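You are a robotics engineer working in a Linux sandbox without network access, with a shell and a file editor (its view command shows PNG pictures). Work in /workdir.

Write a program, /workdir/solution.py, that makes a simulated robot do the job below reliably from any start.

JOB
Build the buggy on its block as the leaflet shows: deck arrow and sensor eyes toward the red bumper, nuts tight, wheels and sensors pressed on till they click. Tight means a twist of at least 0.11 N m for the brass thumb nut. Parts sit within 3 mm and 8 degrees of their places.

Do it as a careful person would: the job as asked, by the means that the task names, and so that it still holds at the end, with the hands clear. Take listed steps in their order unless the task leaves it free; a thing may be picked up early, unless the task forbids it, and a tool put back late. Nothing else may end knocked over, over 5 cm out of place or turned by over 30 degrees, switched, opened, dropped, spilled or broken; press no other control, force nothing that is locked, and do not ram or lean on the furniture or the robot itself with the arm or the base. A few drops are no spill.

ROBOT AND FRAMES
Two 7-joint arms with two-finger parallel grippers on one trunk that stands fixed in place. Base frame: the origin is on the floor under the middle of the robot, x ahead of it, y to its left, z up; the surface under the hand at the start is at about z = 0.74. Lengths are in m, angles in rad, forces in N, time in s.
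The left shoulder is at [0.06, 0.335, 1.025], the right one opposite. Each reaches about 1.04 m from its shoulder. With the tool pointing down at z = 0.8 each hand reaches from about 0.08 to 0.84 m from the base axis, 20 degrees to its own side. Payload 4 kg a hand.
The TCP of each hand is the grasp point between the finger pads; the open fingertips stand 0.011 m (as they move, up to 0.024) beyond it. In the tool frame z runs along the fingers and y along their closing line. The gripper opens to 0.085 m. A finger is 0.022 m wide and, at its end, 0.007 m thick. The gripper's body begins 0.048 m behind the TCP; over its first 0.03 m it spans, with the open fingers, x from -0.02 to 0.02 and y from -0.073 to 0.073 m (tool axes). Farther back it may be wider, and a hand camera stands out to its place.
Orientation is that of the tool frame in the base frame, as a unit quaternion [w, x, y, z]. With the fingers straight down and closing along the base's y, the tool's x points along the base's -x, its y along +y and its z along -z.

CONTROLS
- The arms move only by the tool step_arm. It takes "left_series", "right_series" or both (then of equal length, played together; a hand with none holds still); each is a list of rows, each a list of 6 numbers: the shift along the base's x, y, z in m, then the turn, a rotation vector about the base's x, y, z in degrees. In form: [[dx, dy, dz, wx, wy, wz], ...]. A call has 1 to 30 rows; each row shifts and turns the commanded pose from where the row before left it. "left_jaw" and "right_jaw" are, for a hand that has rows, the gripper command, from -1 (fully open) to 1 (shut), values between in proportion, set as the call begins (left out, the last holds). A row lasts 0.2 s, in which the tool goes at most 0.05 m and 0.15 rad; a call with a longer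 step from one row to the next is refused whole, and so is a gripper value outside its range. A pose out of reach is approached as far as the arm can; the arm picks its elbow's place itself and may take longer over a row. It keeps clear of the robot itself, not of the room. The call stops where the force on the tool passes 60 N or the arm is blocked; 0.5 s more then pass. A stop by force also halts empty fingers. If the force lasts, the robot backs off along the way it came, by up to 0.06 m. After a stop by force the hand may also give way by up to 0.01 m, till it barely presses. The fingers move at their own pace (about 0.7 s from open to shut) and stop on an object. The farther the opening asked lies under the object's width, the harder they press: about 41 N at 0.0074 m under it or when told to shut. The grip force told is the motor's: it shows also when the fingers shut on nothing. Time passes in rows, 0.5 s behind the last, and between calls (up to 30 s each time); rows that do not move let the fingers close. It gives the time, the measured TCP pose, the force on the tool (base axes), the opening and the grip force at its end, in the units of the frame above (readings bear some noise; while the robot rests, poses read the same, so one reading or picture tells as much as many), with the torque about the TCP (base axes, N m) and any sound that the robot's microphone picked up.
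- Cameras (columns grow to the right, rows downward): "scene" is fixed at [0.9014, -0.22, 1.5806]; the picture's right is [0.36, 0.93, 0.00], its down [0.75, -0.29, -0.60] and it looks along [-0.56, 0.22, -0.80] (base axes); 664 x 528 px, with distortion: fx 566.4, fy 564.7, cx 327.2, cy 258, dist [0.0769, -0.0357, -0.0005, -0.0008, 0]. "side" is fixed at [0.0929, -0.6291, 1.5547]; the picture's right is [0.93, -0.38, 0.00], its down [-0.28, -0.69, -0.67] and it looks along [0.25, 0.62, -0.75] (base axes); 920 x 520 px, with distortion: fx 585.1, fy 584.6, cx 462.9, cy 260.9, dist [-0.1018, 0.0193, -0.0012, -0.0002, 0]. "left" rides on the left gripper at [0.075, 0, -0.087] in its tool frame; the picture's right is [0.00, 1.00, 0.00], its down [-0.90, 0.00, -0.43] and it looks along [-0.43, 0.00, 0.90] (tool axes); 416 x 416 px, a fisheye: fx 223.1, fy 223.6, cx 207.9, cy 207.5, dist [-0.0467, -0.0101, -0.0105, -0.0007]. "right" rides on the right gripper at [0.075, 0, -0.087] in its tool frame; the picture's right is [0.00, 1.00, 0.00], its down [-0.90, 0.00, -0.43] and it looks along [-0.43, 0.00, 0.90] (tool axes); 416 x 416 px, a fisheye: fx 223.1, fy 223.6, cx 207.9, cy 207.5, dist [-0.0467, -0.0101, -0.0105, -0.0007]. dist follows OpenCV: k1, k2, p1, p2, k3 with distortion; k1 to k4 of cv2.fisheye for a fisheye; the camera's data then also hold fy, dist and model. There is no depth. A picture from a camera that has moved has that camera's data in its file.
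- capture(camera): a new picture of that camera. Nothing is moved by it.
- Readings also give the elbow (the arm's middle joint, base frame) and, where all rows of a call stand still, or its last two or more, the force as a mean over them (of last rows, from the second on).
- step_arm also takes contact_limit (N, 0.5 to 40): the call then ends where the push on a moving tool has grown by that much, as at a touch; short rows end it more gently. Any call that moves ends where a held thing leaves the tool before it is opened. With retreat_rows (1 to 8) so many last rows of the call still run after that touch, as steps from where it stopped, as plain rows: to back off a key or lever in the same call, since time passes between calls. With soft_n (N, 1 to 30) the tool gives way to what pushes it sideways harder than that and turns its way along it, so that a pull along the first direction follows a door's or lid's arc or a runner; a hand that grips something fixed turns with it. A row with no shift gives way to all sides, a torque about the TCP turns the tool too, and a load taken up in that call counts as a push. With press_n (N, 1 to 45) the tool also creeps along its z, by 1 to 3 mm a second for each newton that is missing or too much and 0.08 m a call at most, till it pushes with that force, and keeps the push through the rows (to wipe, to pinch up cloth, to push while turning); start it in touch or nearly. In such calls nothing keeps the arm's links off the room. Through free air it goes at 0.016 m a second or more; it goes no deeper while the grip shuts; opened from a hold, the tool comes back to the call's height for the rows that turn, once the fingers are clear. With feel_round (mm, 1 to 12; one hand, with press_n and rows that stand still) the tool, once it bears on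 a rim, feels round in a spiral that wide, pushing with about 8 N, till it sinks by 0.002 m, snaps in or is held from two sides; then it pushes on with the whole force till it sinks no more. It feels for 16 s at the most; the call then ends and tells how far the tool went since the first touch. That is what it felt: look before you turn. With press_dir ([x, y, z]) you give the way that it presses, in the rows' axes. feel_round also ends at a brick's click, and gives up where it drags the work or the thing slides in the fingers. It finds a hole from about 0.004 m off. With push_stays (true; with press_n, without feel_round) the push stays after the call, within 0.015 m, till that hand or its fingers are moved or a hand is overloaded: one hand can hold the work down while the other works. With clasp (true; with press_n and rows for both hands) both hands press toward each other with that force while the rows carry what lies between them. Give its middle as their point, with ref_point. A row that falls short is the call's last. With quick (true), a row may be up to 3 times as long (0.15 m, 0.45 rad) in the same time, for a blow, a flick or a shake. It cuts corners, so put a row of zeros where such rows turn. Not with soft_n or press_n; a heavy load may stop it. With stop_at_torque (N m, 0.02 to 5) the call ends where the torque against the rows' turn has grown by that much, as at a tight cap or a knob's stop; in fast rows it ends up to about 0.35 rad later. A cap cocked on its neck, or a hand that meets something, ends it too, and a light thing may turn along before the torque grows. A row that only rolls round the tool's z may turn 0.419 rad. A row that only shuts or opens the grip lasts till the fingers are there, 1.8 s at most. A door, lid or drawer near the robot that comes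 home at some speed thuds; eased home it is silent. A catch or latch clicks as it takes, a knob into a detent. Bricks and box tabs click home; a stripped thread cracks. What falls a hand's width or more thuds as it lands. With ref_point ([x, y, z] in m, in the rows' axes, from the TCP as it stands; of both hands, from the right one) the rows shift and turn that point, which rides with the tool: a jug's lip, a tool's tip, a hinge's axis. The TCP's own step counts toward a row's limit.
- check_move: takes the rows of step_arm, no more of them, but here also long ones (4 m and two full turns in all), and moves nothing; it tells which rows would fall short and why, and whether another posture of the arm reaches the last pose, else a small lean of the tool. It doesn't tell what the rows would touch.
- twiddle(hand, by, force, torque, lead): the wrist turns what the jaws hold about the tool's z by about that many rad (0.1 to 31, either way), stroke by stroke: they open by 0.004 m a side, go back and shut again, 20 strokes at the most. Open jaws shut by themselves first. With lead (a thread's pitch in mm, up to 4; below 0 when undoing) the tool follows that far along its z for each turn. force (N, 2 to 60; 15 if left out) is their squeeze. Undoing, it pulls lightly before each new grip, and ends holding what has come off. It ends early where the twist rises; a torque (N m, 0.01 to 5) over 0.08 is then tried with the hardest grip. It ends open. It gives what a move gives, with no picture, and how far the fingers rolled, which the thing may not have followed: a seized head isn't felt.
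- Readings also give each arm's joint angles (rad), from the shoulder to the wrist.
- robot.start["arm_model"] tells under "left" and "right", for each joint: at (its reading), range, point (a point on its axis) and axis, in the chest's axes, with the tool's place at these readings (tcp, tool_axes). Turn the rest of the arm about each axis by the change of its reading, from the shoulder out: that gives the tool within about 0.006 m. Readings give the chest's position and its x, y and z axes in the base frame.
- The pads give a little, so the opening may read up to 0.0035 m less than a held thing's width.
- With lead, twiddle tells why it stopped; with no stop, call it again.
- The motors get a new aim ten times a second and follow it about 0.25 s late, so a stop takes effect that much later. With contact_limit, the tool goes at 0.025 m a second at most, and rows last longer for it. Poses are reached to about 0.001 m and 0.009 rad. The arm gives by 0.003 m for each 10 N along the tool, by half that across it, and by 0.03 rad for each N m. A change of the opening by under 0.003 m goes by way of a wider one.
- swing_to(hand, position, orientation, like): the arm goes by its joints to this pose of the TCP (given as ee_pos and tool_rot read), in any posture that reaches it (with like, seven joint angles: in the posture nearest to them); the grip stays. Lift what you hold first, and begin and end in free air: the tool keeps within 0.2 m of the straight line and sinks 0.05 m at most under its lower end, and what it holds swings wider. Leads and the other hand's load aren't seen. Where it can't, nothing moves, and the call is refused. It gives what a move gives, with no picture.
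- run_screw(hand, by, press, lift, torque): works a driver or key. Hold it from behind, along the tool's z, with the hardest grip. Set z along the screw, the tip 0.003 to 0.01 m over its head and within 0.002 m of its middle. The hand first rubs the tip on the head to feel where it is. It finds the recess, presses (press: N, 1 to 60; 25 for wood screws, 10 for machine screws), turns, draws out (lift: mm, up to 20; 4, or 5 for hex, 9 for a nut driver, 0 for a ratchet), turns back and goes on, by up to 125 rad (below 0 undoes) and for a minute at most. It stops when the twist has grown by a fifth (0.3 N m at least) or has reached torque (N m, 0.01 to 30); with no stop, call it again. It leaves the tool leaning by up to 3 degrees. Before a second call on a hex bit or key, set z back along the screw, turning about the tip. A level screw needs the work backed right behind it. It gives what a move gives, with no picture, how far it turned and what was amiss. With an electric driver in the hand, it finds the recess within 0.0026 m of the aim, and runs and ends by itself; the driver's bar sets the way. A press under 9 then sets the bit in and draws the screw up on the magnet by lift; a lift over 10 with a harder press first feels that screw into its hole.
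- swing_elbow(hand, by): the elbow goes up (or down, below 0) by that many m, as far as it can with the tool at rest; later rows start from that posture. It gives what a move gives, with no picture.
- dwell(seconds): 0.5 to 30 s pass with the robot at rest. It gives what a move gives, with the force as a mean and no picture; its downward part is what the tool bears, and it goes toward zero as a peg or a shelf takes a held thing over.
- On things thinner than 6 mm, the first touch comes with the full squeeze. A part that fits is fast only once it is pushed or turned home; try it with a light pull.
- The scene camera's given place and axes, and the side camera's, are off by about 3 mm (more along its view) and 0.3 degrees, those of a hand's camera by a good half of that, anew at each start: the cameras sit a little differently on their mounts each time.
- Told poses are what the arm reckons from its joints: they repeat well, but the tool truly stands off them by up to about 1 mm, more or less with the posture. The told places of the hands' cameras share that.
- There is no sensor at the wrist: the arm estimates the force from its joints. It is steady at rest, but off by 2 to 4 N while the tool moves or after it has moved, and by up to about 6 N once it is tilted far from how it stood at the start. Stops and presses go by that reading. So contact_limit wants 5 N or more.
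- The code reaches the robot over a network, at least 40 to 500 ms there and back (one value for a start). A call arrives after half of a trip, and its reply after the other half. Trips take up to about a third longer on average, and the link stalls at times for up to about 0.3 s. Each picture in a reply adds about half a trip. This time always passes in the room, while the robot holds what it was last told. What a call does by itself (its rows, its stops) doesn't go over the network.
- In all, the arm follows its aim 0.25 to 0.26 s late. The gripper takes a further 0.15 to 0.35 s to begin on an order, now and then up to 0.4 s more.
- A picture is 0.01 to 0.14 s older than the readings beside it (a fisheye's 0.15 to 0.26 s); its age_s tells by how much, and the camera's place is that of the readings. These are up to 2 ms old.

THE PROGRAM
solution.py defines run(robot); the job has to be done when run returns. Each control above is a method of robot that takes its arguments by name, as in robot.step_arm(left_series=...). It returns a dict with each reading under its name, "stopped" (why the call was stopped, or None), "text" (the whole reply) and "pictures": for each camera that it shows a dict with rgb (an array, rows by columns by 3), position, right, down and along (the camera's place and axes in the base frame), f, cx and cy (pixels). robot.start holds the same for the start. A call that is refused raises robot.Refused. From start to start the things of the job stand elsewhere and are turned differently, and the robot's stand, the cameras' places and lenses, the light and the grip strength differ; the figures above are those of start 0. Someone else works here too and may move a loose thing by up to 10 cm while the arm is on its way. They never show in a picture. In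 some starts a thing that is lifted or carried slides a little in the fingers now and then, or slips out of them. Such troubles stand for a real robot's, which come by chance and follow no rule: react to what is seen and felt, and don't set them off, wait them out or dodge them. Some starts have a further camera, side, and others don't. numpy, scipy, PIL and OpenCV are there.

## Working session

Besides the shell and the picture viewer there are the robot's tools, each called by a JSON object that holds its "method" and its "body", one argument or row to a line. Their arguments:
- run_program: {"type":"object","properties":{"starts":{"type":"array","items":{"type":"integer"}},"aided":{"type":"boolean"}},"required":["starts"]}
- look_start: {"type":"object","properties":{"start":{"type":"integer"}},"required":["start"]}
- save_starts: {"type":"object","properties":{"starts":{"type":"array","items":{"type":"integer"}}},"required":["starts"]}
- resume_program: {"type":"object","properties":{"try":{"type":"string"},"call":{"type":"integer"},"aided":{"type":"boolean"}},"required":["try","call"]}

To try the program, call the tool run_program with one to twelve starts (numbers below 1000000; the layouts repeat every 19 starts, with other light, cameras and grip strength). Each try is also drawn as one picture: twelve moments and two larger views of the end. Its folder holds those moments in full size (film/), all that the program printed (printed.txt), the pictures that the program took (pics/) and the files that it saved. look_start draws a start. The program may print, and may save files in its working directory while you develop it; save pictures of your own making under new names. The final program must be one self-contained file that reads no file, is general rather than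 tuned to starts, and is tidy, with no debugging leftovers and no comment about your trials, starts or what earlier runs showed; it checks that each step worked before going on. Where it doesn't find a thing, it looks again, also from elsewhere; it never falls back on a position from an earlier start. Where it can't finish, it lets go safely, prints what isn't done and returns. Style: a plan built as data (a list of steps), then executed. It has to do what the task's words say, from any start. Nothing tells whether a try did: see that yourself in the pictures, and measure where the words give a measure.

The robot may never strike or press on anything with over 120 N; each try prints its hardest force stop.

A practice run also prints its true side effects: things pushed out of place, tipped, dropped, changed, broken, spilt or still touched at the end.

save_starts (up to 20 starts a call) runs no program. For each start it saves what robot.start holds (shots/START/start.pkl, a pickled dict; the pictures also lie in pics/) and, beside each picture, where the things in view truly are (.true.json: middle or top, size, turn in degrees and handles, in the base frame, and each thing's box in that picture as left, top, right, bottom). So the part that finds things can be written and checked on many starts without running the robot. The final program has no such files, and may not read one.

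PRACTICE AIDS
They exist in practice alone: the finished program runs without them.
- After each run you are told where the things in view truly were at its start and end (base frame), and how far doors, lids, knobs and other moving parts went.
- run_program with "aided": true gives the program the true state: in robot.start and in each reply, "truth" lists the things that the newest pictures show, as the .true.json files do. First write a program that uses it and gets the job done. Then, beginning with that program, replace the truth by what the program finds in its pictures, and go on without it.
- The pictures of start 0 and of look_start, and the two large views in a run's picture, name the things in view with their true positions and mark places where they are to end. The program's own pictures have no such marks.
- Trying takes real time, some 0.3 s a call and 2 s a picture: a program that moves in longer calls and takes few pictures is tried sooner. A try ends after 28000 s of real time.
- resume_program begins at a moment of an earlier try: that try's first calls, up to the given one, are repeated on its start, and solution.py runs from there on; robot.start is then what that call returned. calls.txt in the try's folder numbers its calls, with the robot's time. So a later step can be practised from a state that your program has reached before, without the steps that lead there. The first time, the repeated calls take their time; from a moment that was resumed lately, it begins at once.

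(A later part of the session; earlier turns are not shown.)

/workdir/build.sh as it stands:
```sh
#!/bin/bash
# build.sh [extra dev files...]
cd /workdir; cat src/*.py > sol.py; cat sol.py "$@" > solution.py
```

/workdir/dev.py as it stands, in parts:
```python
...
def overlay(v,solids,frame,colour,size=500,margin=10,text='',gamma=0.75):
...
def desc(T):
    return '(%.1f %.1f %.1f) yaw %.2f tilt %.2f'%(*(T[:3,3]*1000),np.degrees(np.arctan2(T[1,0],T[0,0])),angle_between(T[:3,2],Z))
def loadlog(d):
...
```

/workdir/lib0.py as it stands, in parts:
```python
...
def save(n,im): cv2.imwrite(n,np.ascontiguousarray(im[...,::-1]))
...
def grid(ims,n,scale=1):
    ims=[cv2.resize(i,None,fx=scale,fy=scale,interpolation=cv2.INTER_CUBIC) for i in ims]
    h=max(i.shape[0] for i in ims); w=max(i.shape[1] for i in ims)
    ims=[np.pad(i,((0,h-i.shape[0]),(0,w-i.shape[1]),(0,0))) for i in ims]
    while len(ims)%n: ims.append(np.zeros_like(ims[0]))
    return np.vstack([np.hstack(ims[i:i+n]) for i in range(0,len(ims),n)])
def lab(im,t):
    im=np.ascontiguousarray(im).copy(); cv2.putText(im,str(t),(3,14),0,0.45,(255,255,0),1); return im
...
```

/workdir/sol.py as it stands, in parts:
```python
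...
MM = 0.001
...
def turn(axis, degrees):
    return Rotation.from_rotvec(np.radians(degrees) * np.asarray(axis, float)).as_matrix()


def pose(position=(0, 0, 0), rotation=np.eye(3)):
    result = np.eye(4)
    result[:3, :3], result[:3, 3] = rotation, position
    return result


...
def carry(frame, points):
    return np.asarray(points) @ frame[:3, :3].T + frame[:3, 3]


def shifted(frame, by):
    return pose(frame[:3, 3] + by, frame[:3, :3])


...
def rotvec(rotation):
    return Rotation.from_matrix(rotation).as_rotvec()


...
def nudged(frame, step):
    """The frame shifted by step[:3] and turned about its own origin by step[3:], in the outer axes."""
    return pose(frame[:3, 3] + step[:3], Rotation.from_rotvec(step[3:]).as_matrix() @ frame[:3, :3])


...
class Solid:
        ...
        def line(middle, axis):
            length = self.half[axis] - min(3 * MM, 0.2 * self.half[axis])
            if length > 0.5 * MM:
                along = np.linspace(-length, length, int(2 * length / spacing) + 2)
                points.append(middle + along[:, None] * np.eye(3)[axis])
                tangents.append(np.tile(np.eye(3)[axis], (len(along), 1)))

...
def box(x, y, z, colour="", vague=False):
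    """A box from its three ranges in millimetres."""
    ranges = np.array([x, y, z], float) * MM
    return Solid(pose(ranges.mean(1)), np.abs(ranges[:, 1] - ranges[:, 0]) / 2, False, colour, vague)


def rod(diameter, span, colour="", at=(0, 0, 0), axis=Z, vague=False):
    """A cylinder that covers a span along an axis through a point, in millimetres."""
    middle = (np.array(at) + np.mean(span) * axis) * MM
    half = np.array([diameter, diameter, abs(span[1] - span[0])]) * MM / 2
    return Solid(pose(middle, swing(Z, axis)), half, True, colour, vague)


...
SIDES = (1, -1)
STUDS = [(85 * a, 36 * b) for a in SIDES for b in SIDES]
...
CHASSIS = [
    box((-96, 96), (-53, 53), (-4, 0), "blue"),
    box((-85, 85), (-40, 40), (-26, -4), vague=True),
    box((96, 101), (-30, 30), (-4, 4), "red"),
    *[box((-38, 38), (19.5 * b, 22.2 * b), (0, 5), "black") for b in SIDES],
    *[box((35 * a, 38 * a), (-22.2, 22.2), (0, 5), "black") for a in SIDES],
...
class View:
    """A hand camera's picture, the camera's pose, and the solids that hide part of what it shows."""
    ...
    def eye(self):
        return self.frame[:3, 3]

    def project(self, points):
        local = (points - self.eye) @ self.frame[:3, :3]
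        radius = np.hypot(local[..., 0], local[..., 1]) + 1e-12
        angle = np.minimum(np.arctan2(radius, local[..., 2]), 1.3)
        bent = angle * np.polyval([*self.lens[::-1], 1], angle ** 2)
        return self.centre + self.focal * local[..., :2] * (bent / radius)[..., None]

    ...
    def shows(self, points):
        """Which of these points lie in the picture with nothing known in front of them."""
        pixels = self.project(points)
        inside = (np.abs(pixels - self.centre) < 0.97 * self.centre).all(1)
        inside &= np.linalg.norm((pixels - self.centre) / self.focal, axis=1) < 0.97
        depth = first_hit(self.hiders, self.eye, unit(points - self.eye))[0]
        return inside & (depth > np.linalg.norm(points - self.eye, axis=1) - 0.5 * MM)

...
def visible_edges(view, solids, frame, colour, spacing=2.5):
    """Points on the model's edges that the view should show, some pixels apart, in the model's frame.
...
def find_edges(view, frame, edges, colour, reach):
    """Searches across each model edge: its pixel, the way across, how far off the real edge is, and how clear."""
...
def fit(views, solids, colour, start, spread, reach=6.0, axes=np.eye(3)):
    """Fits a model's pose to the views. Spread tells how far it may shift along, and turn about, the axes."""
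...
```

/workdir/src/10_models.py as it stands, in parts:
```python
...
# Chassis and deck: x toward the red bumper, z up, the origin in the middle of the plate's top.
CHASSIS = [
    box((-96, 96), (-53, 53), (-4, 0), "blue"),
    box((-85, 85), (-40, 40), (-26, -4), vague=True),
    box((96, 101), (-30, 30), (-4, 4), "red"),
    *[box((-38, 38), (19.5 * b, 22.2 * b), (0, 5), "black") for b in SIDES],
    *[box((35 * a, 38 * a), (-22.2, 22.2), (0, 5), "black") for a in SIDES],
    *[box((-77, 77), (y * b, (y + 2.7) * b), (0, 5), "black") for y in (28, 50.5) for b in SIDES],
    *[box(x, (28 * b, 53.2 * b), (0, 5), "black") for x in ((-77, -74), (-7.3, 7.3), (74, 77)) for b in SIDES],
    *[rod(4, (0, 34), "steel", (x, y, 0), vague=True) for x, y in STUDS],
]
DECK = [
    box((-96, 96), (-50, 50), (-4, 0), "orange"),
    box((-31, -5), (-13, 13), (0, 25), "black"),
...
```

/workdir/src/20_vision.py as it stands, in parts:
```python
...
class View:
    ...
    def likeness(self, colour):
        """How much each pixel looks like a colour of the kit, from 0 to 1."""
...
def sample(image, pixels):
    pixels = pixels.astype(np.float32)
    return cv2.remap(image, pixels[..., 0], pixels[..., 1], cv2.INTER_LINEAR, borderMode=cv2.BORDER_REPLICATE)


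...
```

View /workdir/v/a2.png

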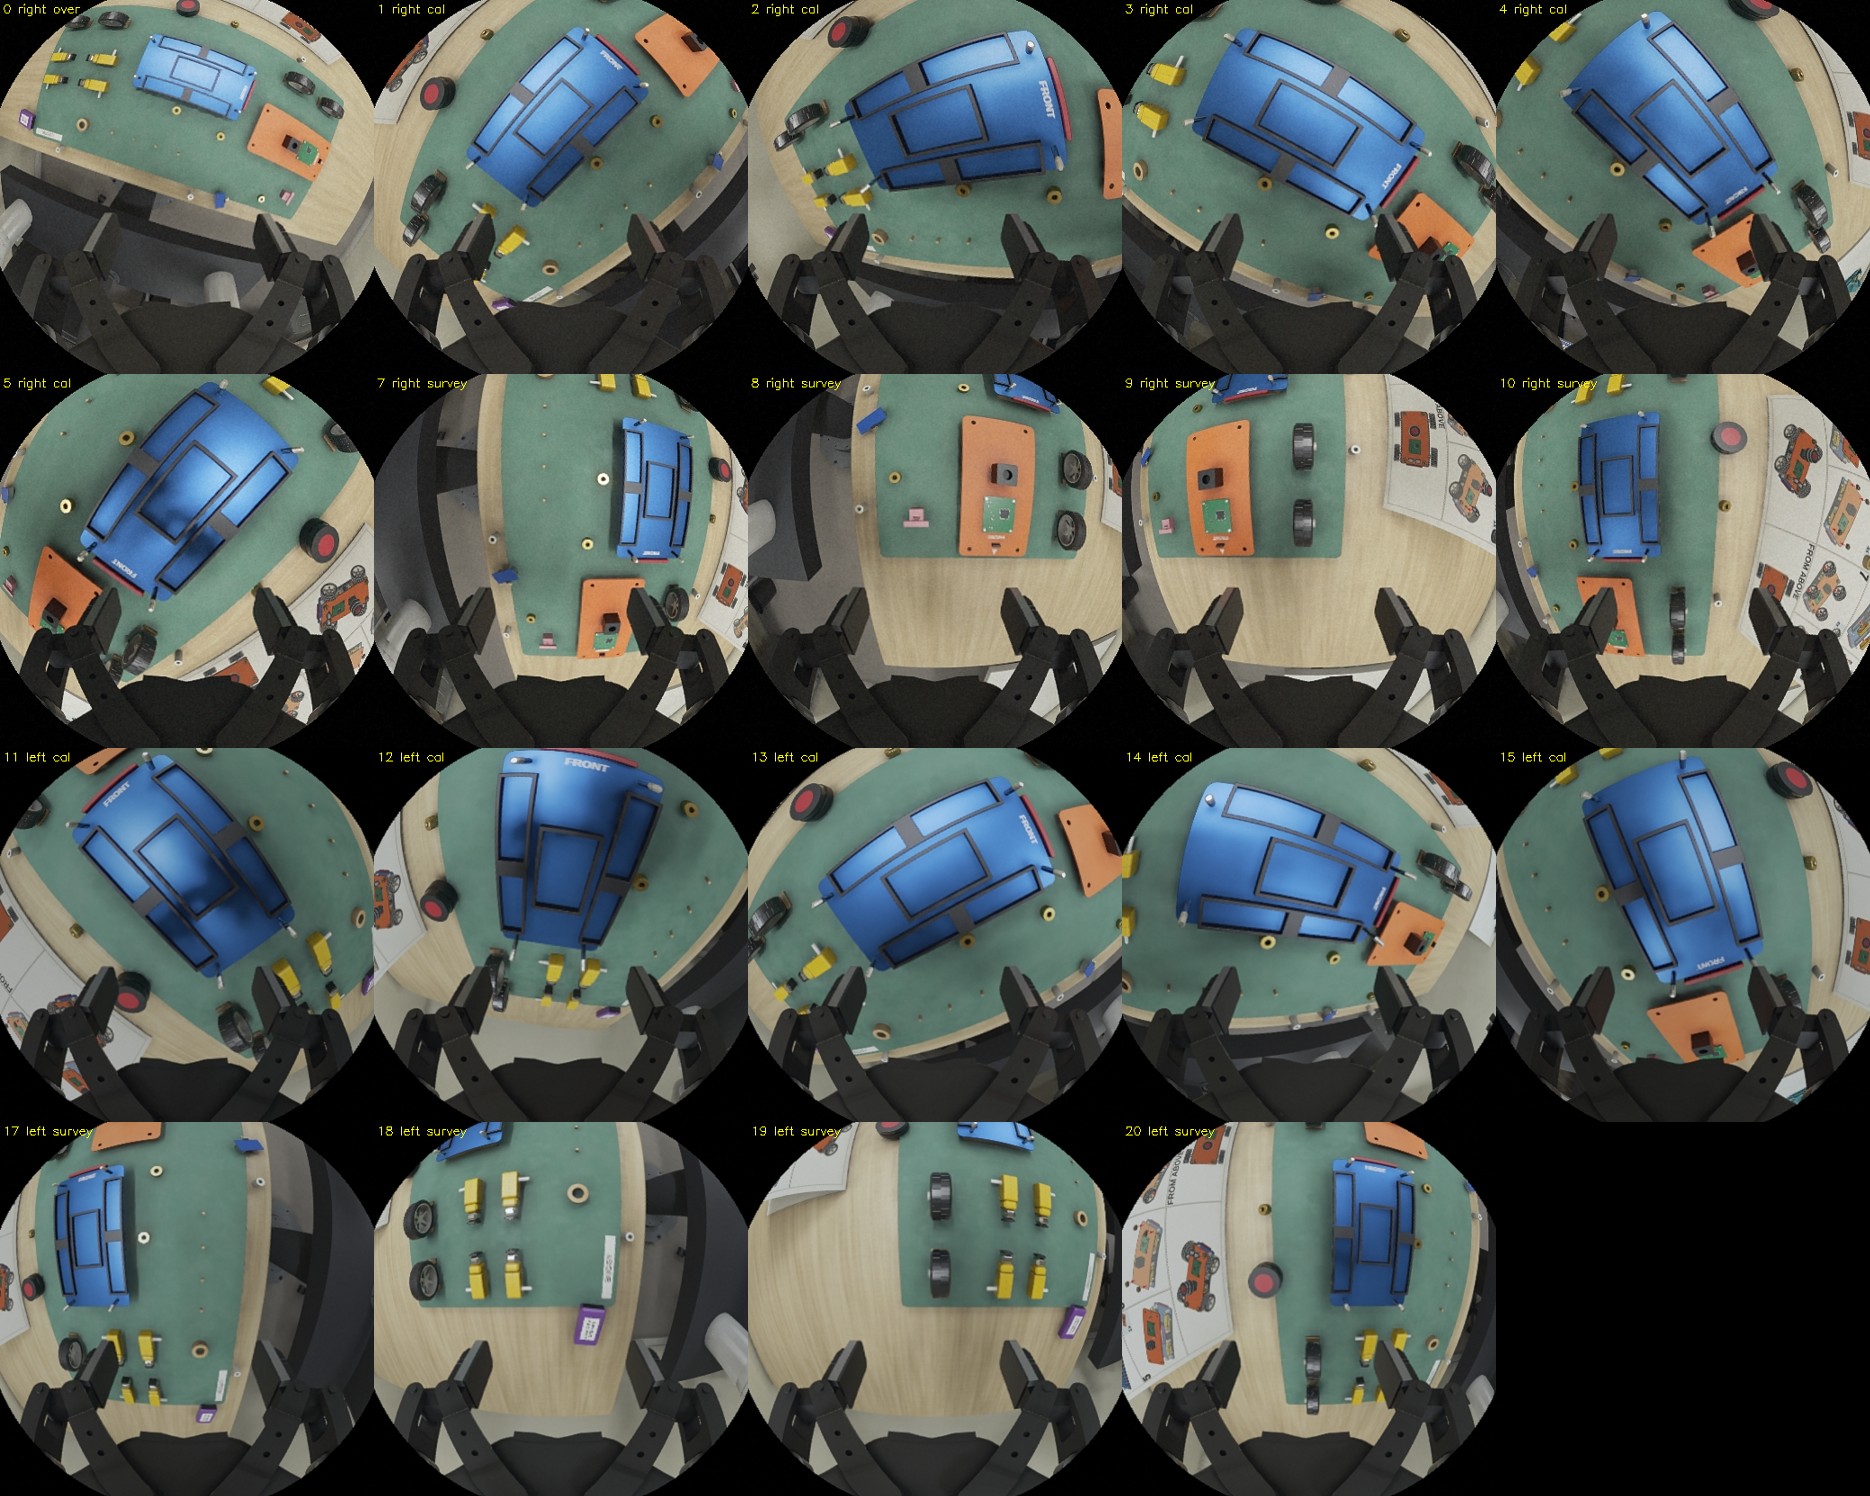

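```bash
cd /workdir && cat > bundle.py <<'EOF'
from dev import *
def owners(solids,pts):
    """solid index and normalised local coords for edge points"""
    best=np.full(len(pts),1e9); own=np.zeros(len(pts),int); loc=np.zeros_like(pts)
    for i,s in enumerate(solids):
        if s.vague: continue
        l=(pts-s.frame[:3,3])@s.frame[:3,:3]
        if s.is_round:
            e=np.abs(np.hypot(l[:,0],l[:,1])-s.half[0])+np.maximum(np.abs(l[:,2])-s.half[2],0)
        else:
            d=np.sort(np.abs(np.abs(l)-s.half),1); e=d[:,0]+d[:,1]+np.maximum(np.abs(l)-s.half,0).sum(1)
        m=e<best; best[m]=e[m]; own[m]=i; loc[m]=(l/s.half)[m]
    return own,loc
def bundle(obs,make,p0,colour,frames,mounts,free_mount=True,widths=(3,2,1.5,1.2,1.2),pspread=(5,5,5,2,2,2),psig=2.0,per_view=0.0,verbose=True):
    """obs: list of (view, frame key, mount key). p0: dict of params (mm)."""
    names=list(p0); fk=list(frames); mk=list(mounts)
    nP,nF,nM=len(names),len(fk),len(mk); nV=len(obs) if per_view else 0
    sig=np.r_[np.full(nP,psig),np.tile(np.r_[np.array(pspread[:3])*MM,np.radians(pspread[3:])],nF),np.tile(np.r_[[2e-3]*3,[0.005]*3] if free_mount else [1e-8]*6,nM),np.tile(np.r_[[per_view*MM]*3,[per_view*0.002]*3],nV)]
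    x=np.zeros(len(sig))
    def unpack(x):
        x=x*sig
        P={n:p0[n]+x[i] for i,n in enumerate(names)}
        F={k:nudged(frames[k],x[nP+6*i:nP+6*i+6]) for i,k in enumerate(fk)}
        M={k:nudged(mounts[k],x[nP+6*nF+6*i:][:6]) for i,k in enumerate(mk)}
        E=x[nP+6*nF+6*nM:].reshape(-1,6) if nV else np.zeros((len(obs),6))
        return P,F,M,E
    for w in widths:
        P,F,M,E=unpack(x); S=make(**P); data=[]
        for j,(v,f,m) in enumerate(obs):
            v.frame=nudged(v.told@M[m],E[j])
            e=visible_edges(v,S,F[f],colour)
            if len(e[0])==0: data.append(None); continue
            px,n,miss,wt=find_edges(v,F[f],e,colour,w)
            own,loc=owners(S,e[0]); k=wt>0.05
            data.append((own[k],loc[k],(px+n*miss[:,None])[k],n[k],wt[k]))
        def res(x):
            P,F,M,E=unpack(x); S=make(**P); out=[]
            Rs=np.array([s.frame[:3,:3] for s in S]); ts=np.array([s.frame[:3,3] for s in S]); hs=np.array([s.half for s in S])
            for j,((v,f,m),d) in enumerate(zip(obs,data)):
                if d is None: continue
                own,loc,px,n,wt=d
                v.frame=nudged(v.told@M[m],E[j])
                pts=np.einsum('nij,nj->ni',Rs[own],loc*hs[own])+ts[own]
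                out.append(((v.project(carry(F[f],pts))-px)*n).sum(1))
            return np.concatenate(out)
        wt=np.concatenate([d[4] for d in data if d is not None])
        r=res(x); J=np.stack([(res(x+1e-2*e)-r)/1e-2 for e in np.eye(len(x))],1)
        st=np.zeros(len(x))
        for sc in np.array([0.8,0.5,0.35,0.3])*w:
            t=wt/(1+((r+J@st)/sc)**2)/0.5**2
            H=J.T*t@J+np.eye(len(x)); st=np.linalg.solve(H,-J.T*t@r-x)
        x=x+st
        if verbose: print(w,len(r),'med',np.median(np.abs(r+J@st)).round(3))
    P,F,M,E=unpack(x); sd=np.sqrt(np.diag(np.linalg.inv(H)))*sig
    if verbose: print({n:(round(P[n],2),round(sd[i],2)) for i,n in enumerate(names)})
    for j,(v,f,m) in enumerate(obs): v.frame=nudged(v.told@M[m],E[j])
    return P,F,M,E
EOF
cat > b1.py <<'EOF'
from bundle import *
import re
def make(L=96,W=53,bx=101,by=30,bz=4,bi=19.5,bo=22.2,bxi=35,bxo=38,h=5,my0=28,my1=30.7,my2=50.5,my3=53.2,mx0=7.3,mx1=74,mx2=77,t=4):
    return [
    box((-L, L), (-W, W), (-t, 0), "blue"),
    box((-85, 85), (-40, 40), (-26, -t), vague=True),
    box((L, bx), (-by, by), (-4, bz), "red"),
    *[box((-bxo, bxo), (bi * b, bo * b), (0, h), "black") for b in SIDES],
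    *[box((bxi * a, bxo * a), (-bo, bo), (0, h), "black") for a in SIDES],
    *[box((-mx2, mx2), (y0 * b, y1 * b), (0, h), "black") for y0,y1 in ((my0,my1),(my2,my3)) for b in SIDES],
    *[box(x, (my0 * b, my3 * b), (0, h), "black") for x in ((-mx2, -mx1), (-mx0, mx0), (mx1, mx2)) for b in SIDES],
    *[rod(4, (0, 34), "steel", (x, y, 0), vague=True) for x, y in STUDS]]
import inspect
p0={k:v.default for k,v in inspect.signature(make).parameters.items()}
obs=[];frames={};mounts={}
for s in (2,4,5):
    L=loadlog('006_start%d'%s)
    D=[t for t in json.load(open('shots/%d/pics/000_scene.true.json'%s))] if 0 else None
    tz=[o for h,t,o,w in L if t=='touch']
    c=tz[0][:3,3].copy(); c[2]=0.774
    for h in ('left','right'):
        f=fit([o for hh,t,o,w in L if t=='cal' and hh==h],CHASSIS,'blue',pose(c,turn(Z,-90)),(5,5,5,1,1,2),6)
        print(s,h,desc(f.frame),f.support)
        frames[s,h]=f.frame; mounts[s,h]=np.eye(4)
        obs+=[(o,(s,h),(s,h)) for hh,t,o,w in L if t=='cal' and hh==h]
P,F,M,E=bundle(obs,make,p0,'blue',frames,mounts,per_view=0.3)
for k in F: print(k,desc(F[k]),M[k][:3,3]*1000,np.degrees(rotvec(M[k][:3,:3])))
print(np.c_[E[:,:3]*1000,np.degrees(E[:,3:])].std(0))
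S=make(**P)
save('v/a.png',grid([overlay(obs[i][0],S,F[obs[i][1]],'blue',800) for i in (1,7,13,28)],2))
pickle.dump((P,F,M),open('b1.pkl','wb'))
EOF
time python3 b1.py
```

```text
2 left (537.0 -68.5 779.8) yaw -89.84 tilt 0.50 0.25714446409833286
2 right (537.1 -68.3 775.8) yaw -90.12 tilt 0.14 0.40698310628170675
4 left (534.0 -20.6 774.4) yaw -90.22 tilt 0.44 0.4282599679294416
4 right (534.9 -21.0 776.0) yaw -89.99 tilt 0.28 0.48860612459705594
5 left (536.0 -91.3 776.3) yaw -90.19 tilt 1.78 0.18808240024838188
5 right (534.3 -90.9 777.3) yaw -89.80 tilt 2.26 0.17819275234835186
3 42113 med 0.455
2 41936 med 0.316
1.5 39435 med 0.2
1.2 39340 med 0.165
1.2 43357 med 0.145
{'L': (np.float64(95.24), np.float64(0.38)), 'W': (np.float64(52.53), np.float64(0.21)), 'bx': (np.float64(100.18), np.float64(0.4)), 'by': (np.float64(29.2), np.float64(0.13)), 'bz': (np.float64(5.75), np.float64(0.08)), 'bi': (np.float64(18.9), np.float64(0.08)), 'bo': (np.float64(22.02), np.float64(0.09)), 'bxi': (np.float64(34.51), np.float64(0.14)), 'bxo': (np.float64(37.96), np.float64(0.15)), 'h': (np.float64(6.15), np.float64(0.03)), 'my0': (np.float64(27.74), np.float64(0.11)), 'my1': (np.float64(30.61), np.float64(0.12)), 'my2': (np.float64(50.38), np.float64(0.2)), 'my3': (np.float64(50.38), np.float64(0.2)), 'mx0': (np.float64(7.25), np.float64(0.03)), 'mx1': (np.float64(73.31), np.float64(0.29)), 'mx2': (np.float64(76.31), np.float64(0.3)), 't': (np.float64(4.0), np.float64(2.0))}
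(2, 'left') (535.8 -69.8 776.6) yaw -90.03 tilt 0.25 [ 1.2126 -1.4918  3.9928] [0.003  0.181  0.2464]
(2, 'right') (535.8 -69.3 775.9) yaw -90.11 tilt 0.14 [0.4637 1.7509 1.6297] [ 0.0812 -0.1042 -0.0905]
(4, 'left') (534.3 -20.7 776.1) yaw -90.20 tilt 0.05 [-0.0748 -0.0255 -1.9531] [-0.1443  0.0667 -0.0272]
(4, 'right') (535.0 -21.0 775.9) yaw -90.19 tilt 0.06 [-0.116  -0.5143  0.0211] [-0.1013 -0.017   0.2456]
(5, 'left') (535.0 -91.7 777.4) yaw -89.94 tilt 0.18 [-0.4559  1.3762 -0.341 ] [-0.1853  0.1991  0.1554]
(5, 'right') (534.6 -90.1 772.9) yaw -90.60 tilt 1.44 [-2.5921 -0.0814  3.0635] [0.8431 0.2921 0.8864]
[0.1824 0.1841 0.8356 0.0274 0.0176 0.0261]
real	0m28.787s
user	0m30.371s
sys	0m1.279s
```

View /workdir/v/a.png

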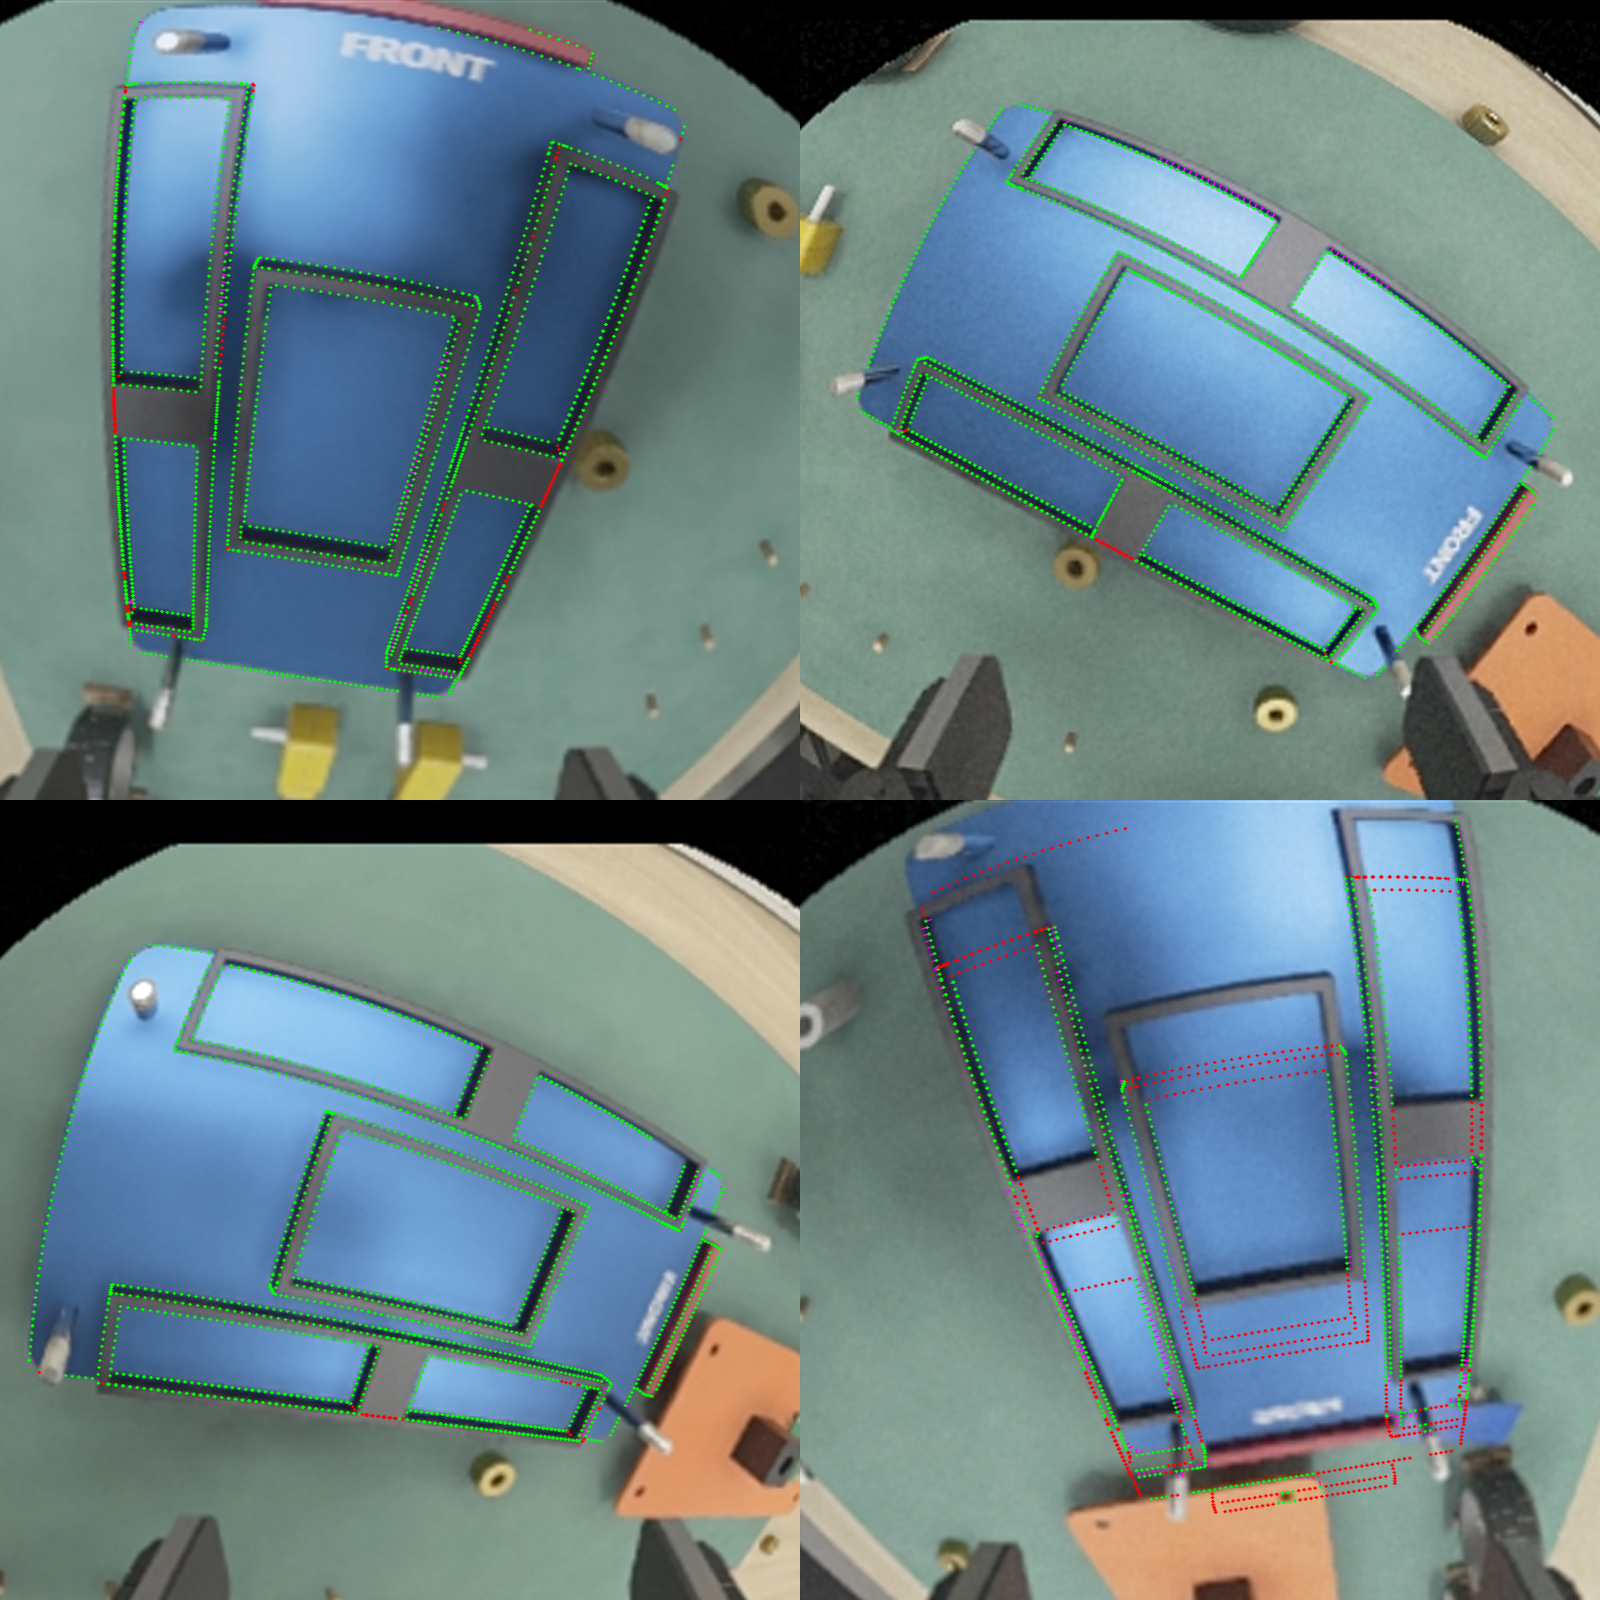

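```bash
cd /workdir && cat >> src/20_vision.py <<'EOF'
def slide(views, solids, colour, start, reach, step):
    """Slides a model over the level to where its key colour's borders suit the views best: the pose and the merit."""
    ticks = np.arange(-(reach // step), reach // step + 1) * step * MM
    shifts = np.stack(np.meshgrid(ticks, ticks, [0]), -1).reshape(-1, 1, 3)
    merit, count = np.zeros(len(shifts)), 0
    for view in views:
        points, _, across, change, _ = visible_edges(view, solids, start, colour, spacing=4)
        width = max(0.7 * step * MM, 1.5 * np.linalg.norm(start[:3, 3] - view.eye) / view.focal[0])
        points, across = points[change != 0], (across * change[:, None] * width)[change != 0]
        if len(points):
            inside, outside = (sample(view.likeness(colour), view.project(carry(start, points + side * across) + shifts))
                               for side in SIDES)
            merit, count = merit + (inside - outside).sum(1), count + len(points)
    return shifted(start, shifts[merit.argmax(), 0]), merit.max() / max(count, 1)


EOF
./build.sh
python3 - <<'EOF'
s=open('/workdir/b1.py').read()
s=s.replace("L=96,W=53,bx=101,by=30,bz=4,bi=19.5,bo=22.2,bxi=35,bxo=38,h=5,my0=28,my1=30.7,my2=50.5,my3=53.2,mx0=7.3,mx1=74,mx2=77,t=4","L=95.2,W=52.5,bx=100.2,by=29.2,bz=5.7,bi=19,bo=22,bxi=34.8,bxo=37.8,h=6.1,my0=27.7,my1=30.6,my2=50.3,my3=53.3,mx0=7.25,mx1=73.3,mx2=76.3,t=4")
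s=s.replace("        f=fit([o for hh,t,o,w in L if t=='cal' and hh==h],CHASSIS,'blue',pose(c,turn(Z,-90)),(5,5,5,1,1,2),6)","        vs=[o for hh,t,o,w in L if t=='cal' and hh==h]; c[2]=0.776; g,m=slide(vs,make(),'blue',pose(c,turn(Z,-90)),30,3); print(m)\n        f=fit(vs,make(),'blue',g,(5,5,5,1,1,2),6)")
s=s.replace("per_view=0.3)","per_view=0.2,psig=0.7,widths=(4,3,2,1.5,1.2,1.2))").replace("(1,7,13,28)","(7,28)")
open('/workdir/b1.py','w').write(s)
s=open('/workdir/bundle.py').read()
s=s.replace("{n:(round(P[n],2),round(sd[i],2)) for i,n in enumerate(names)}","','.join('%s=%.2f'%(n,P[n]) for n in names),'| sd',sd[:nP].round(2)")
open('/workdir/bundle.py','w').write(s)
EOF
time python3 b1.py
```

```text
0.3360870695719119
2 left (537.1 -68.6 780.1) yaw -89.85 tilt 0.11 0.2809911452645792
0.5328071587452576
2 right (537.3 -67.8 776.6) yaw -90.11 tilt 0.26 0.43858955980776904
0.7953152802553843
4 left (534.1 -20.6 774.8) yaw -90.21 tilt 0.32 0.5235084415293609
0.5808595883368632
4 right (534.9 -21.0 776.2) yaw -89.99 tilt 0.15 0.6010045112909405
0.7180588717834191
5 left (536.0 -70.7 774.5) yaw -89.91 tilt 0.67 0.3013727201633691
0.5190464778317498
5 right (534.4 -70.7 775.8) yaw -89.66 tilt 1.30 0.3042529479121562
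4 49713 med 0.556
3 43611 med 0.347
2 41861 med 0.217
1.5 47830 med 0.186
1.2 48086 med 0.168
1.2 42734 med 0.152
L=95.25,W=52.54,bx=100.06,by=29.15,bz=5.89,bi=18.89,bo=21.99,bxi=34.50,bxo=37.91,h=6.28,my0=27.74,my1=30.58,my2=50.36,my3=50.35,mx0=7.22,mx1=74.80,mx2=76.21,t=3.76 | sd [0.24 0.13 0.25 0.09 0.06 0.05 0.06 0.09 0.09 0.04 0.07 0.08 0.13 0.13 0.02 0.19 0.19 0.65]
(2, 'left') (535.5 -70.1 776.4) yaw -90.22 tilt 0.14 [ 1.568  -1.2004  3.5209] [-0.112   0.0551  0.4054]
(2, 'right') (535.8 -69.3 775.8) yaw -90.07 tilt 0.12 [0.417  1.5701 1.7738] [ 0.0384 -0.0802 -0.1277]
(4, 'left') (534.3 -20.7 775.9) yaw -90.27 tilt 0.04 [-0.1085 -0.1686 -1.8401] [-0.1792  0.0547  0.0445]
(4, 'right') (535.0 -21.0 775.7) yaw -90.17 tilt 0.06 [-0.1598 -0.6632  0.2381] [-0.1213  0.006   0.2353]
(5, 'left') (535.0 -70.2 775.5) yaw -90.07 tilt 0.13 [-0.4861  0.3698  1.3207] [-0.2798  0.1539  0.2888]
(5, 'right') (534.7 -70.8 776.7) yaw -89.71 tilt 0.21 [-0.5261 -0.5758 -2.9033] [-0.1859 -0.0039 -0.1891]
[0.1082 0.1176 0.1736 0.0132 0.0062 0.0226]
real	0m32.238s
user	0m34.173s
sys	0m1.552s
```

```bash
cd /workdir && cat > b2.py <<'EOF'
from bundle import *
P,F,M=pickle.load(open('b1.pkl','rb'))
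def plane(v,T,z,r,res):
    a=np.arange(r[0],r[1],res); b=np.arange(r[2],r[3],res)
    Pp=np.stack([a[None,:]+0*b[:,None],b[:,None]+0*a[None,:],np.full((len(b),len(a)),z)],-1)*MM
    W=carry(T,Pp); im=cv2.remap(v.rgb,*v.project(W).astype(np.float32).transpose(2,0,1),cv2.INTER_CUBIC)
    return im, v.shows(W.reshape(-1,3)).reshape(W.shape[:2])
acc=0;n=0
r=(-105,105,-60,60);res=0.12
for s in (2,4,5):
    for h,t,v,w in loadlog('006_start%d'%s):
        if t=='cal':
            v.frame=v.told@M[s,h]; im,m=plane(v,F[s,h],6.2,r,res); acc=acc+im*m[...,None]; n=n+m
im=np.clip(acc/np.maximum(n,1)[...,None]*1.3,0,255).astype(np.uint8)
for x in range(-100,101,5): c=int((x-r[0])/res); cv2.line(im,(c,0),(c,10),(255,255,0)); cv2.putText(im,str(x),(c-10,22),0,0.35,(255,255,0))
for y in range(-55,56,5): c=int((y-r[2])/res); cv2.line(im,(0,c),(10,c),(255,255,0)); cv2.putText(im,str(y),(12,c+4),0,0.35,(255,255,0))
save('v/a.png',im)
g=(acc/np.maximum(n,1)[...,None])
def prof(line,o):
    d=np.linalg.norm(np.gradient(line,axis=0),axis=1); from scipy.signal import find_peaks
    i,_=find_peaks(d,prominence=0.35); print([(round(float(o+k*res),1),round(float(d[k]),1)) for k in i])
prof(g[:,int((45+105)/res):int((65+105)/res)].mean(1),-60)
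prof(g[:,int((-25+105)/res):int((-12+105)/res)].mean(1),-60)
prof(g[int((35+60)/res):int((46+60)/res)].mean(0),-105)
prof(g[int((-10+60)/res):int((10+60)/res)].mean(0),-105)
EOF
python3 b2.py
```

```text
[(-53.3, 1.6), (-50.4, 6.9), (-48.2, 7.6), (-30.6, 5.3), (-28.1, 5.8), (-26.3, 7.2), (26.9, 9.5), (28.2, 5.8), (30.6, 8.3), (48.8, 12.1), (50.5, 10.1), (52.1, 1.2), (53.3, 3.9)]
[(-53.2, 3.3), (-50.4, 4.5), (-48.0, 4.8), (-30.6, 3.8), (-28.0, 4.8), (-26.3, 4.8), (-22.1, 2.6), (-19.3, 3.7), (-17.8, 5.7), (18.4, 7.4), (19.7, 3.6), (22.1, 6.6), (27.0, 9.4), (28.3, 6.2), (30.6, 8.5), (49.0, 12.9), (50.6, 10.2), (52.2, 1.3), (53.4, 3.4)]
[(-104.0, 0.6), (-94.4, 1.2), (-91.0, 1.4), (-83.0, 0.8), (-76.3, 5.2), (-73.6, 4.7), (-70.8, 4.6), (-7.4, 4.7), (7.4, 4.7), (10.3, 1.7), (70.9, 4.8), (73.8, 5.5), (76.6, 6.7), (83.4, 1.2), (91.4, 1.6), (94.7, 1.3), (100.4, 1.2)]
[(-91.7, 1.2), (-38.3, 4.1), (-34.8, 3.8), (-33.2, 4.0), (-29.5, 1.2), (30.1, 1.6), (33.5, 3.9), (34.9, 4.5), (38.0, 4.0), (77.8, 1.0), (81.8, 2.6), (87.5, 4.2), (91.8, 4.2), (95.8, 6.0), (99.8, 3.5)]
```

View /workdir/v/a.png

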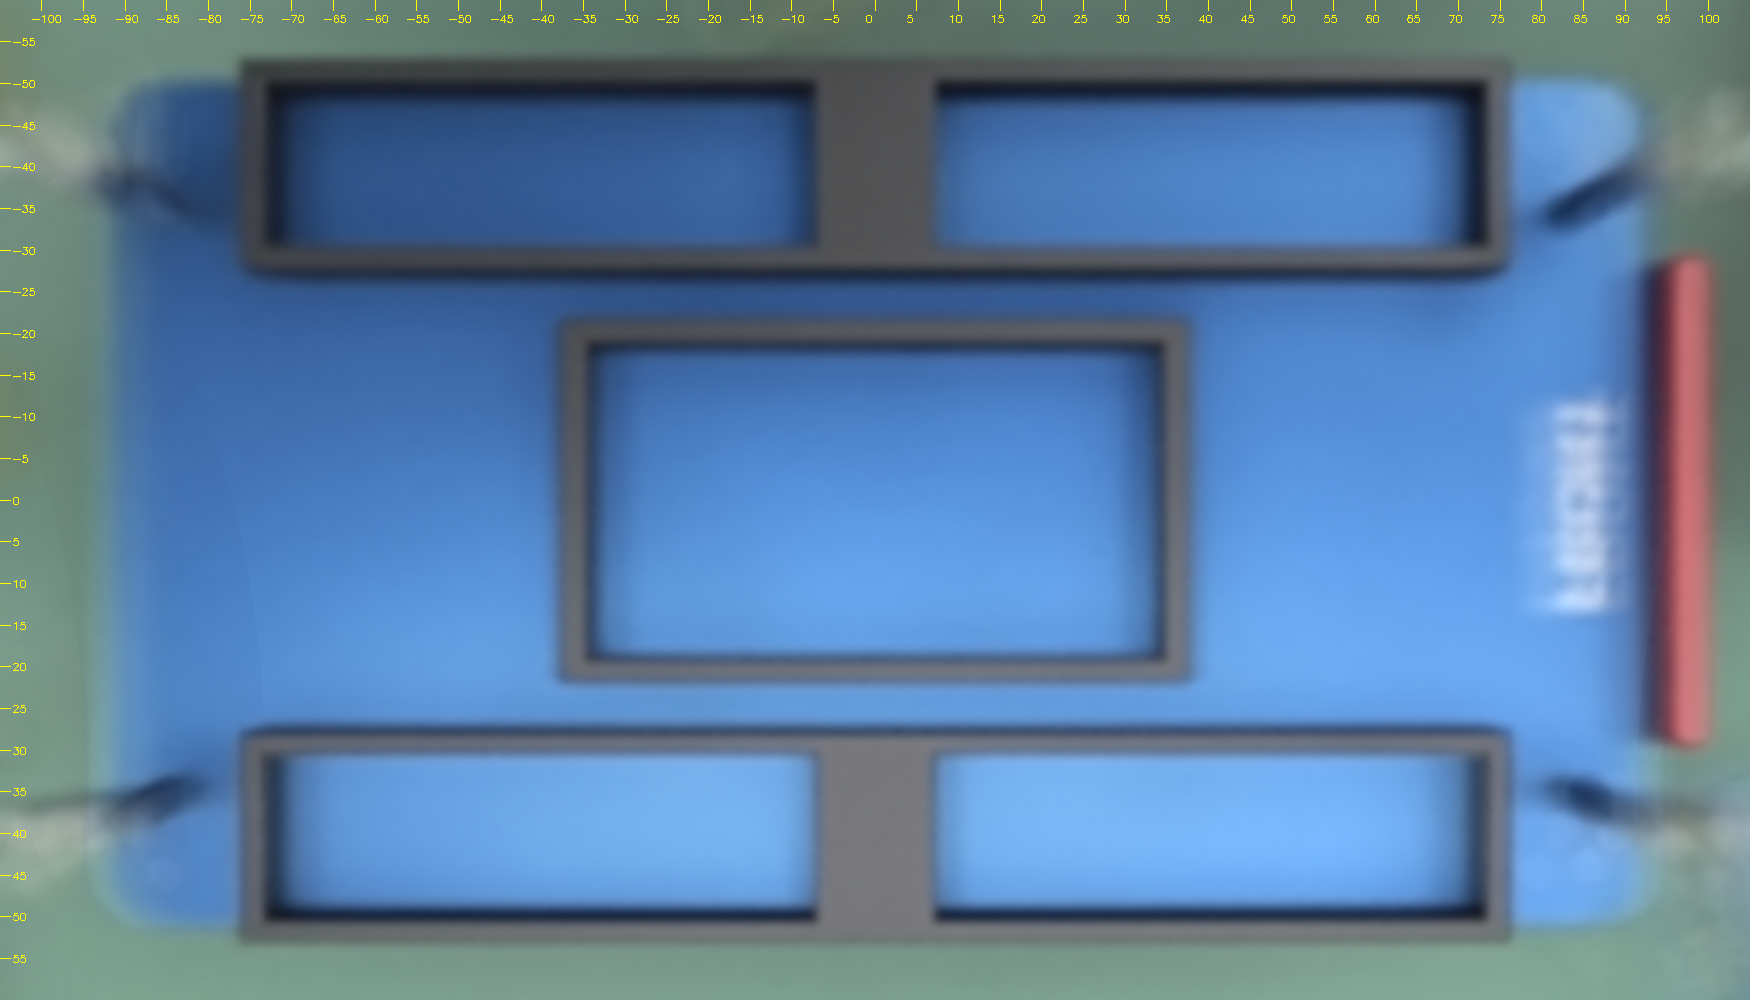

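```bash
cd /workdir && python3 - <<'EOF'
s=open('src/10_models.py').read()
a=s.index('CHASSIS = ['); b=s.index('DECK = [')
s=s[:a]+'''CHASSIS = [
    box((-95.4, 95.4), (-52.6, 52.6), (-4, 0), "blue"),
    box((-85, 85), (-40, 40), (-28, -4), vague=True),
    box((95.4, 100.2), (-29.2, 29.2), (-4, 6), "red"),
    *[box((-38, 38), (19.1 * b, 22.1 * b), (0, 6.1), "black") for b in SIDES],
    *[box((34.8 * a, 38 * a), (-22.1, 22.1), (0, 6.1), "black") for a in SIDES],
    *[box((-76.5, 76.5), (y * b, (y + 2.9) * b), (0, 6.1), "black") for y in (27.7, 50.45) for b in SIDES],
    *[box(x, (27.7 * b, 53.35 * b), (0, 6.1), "black")
      for x in ((-76.5, -73.6), (-7.3, 7.3), (73.6, 76.5)) for b in SIDES],
    *[rod(4, (0, 34), "steel", (x, y, 0), vague=True) for x, y in STUDS],
]
'''+s[b:]
open('src/10_models.py','w').write(s)
EOF
./build.sh; cat > c1.py <<'EOF'
from dev import *
ims=[]
for s in range(19):
    st=pickle.load(open('shots/%d/start.pkl'%s,'rb'))
    row=[]
    for h in ('left','right'):
        v=View(st['pictures'][h]); ims.append(lab(v.rgb[:300].astype(np.uint8),'%d %s'%(s,h)))
save('v/a.png',grid(ims,8,0.55))
EOF
python3 c1.py; python3 -c "
import json;print(json.load(open('/workdir/shots/5/pics/000_scene.true.json'))[:2])"; python3 -c "
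import pickle;s=pickle.load(open('/workdir/shots/5/start.pkl','rb'));print(list(s)); print(s['text'][:1500])"
```

```text
['stopped', 'text', 'time', 'left_ee_pos', 'left_tool_rot', 'left_ft_force', 'left_ft_torque', 'left_grip_width', 'left_finger_force', 'left_joint angles', 'left_elbow', 'right_ee_pos', 'right_tool_rot', 'right_ft_force', 'right_ft_torque', 'right_grip_width', 'right_finger_force', 'right_joint angles', 'right_elbow', 'chest position', 'chest axes', 'pictures', 'arm_model']
time: 0.0
left_ee_pos: [0.4334, 0.1536, 1.1068]
left_tool_rot: [0.0, -0.001, 1.0, 0.0]
left_ft_force: [0.0, 0.0, 0.0]
left_ft_torque: [0.0, 0.0, 0.0]
left_grip_width: 0.0853
left_finger_force: 0.1
left_joint angles: [0.148, 0.265, -0.396, 1.377, 0.101, 1.52, 2.602]
left_elbow: [0.1669, 0.32, 1.4319]
right_ee_pos: [0.4192, -0.1882, 1.1026]
right_tool_rot: [0.0, 0.0, 1.0, 0.0]
right_ft_force: [0.0, 0.0, 0.0]
right_ft_torque: [0.0, 0.0, 0.0]
right_grip_width: 0.0853
right_finger_force: 0.1
right_joint angles: [-0.284, 0.272, -0.878, 1.463, 0.209, 1.504, 2.553]
right_elbow: [0.1619, -0.368, 1.4311]
chest position: [-0.0002, -0.0, 1.0247]
chest axes: [[1.0, 0.0004, 0.0], [-0.0004, 1.0, 0.0], [0.0, 0.0, 1.0]]Traceback (most recent call last):
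  File "<string>", line 2, in <module>
    import json;print(json.load(open('/workdir/shots/5/pics/000_scene.true.json'))[:2])
                      ~~~~~~~~~~~~~~~~~~~~~~~~~~~~~~~~~~~~~~~~~~~~~~~~~~~~~~~~~~~~^^^^
KeyError: slice(None, 2, None)
```

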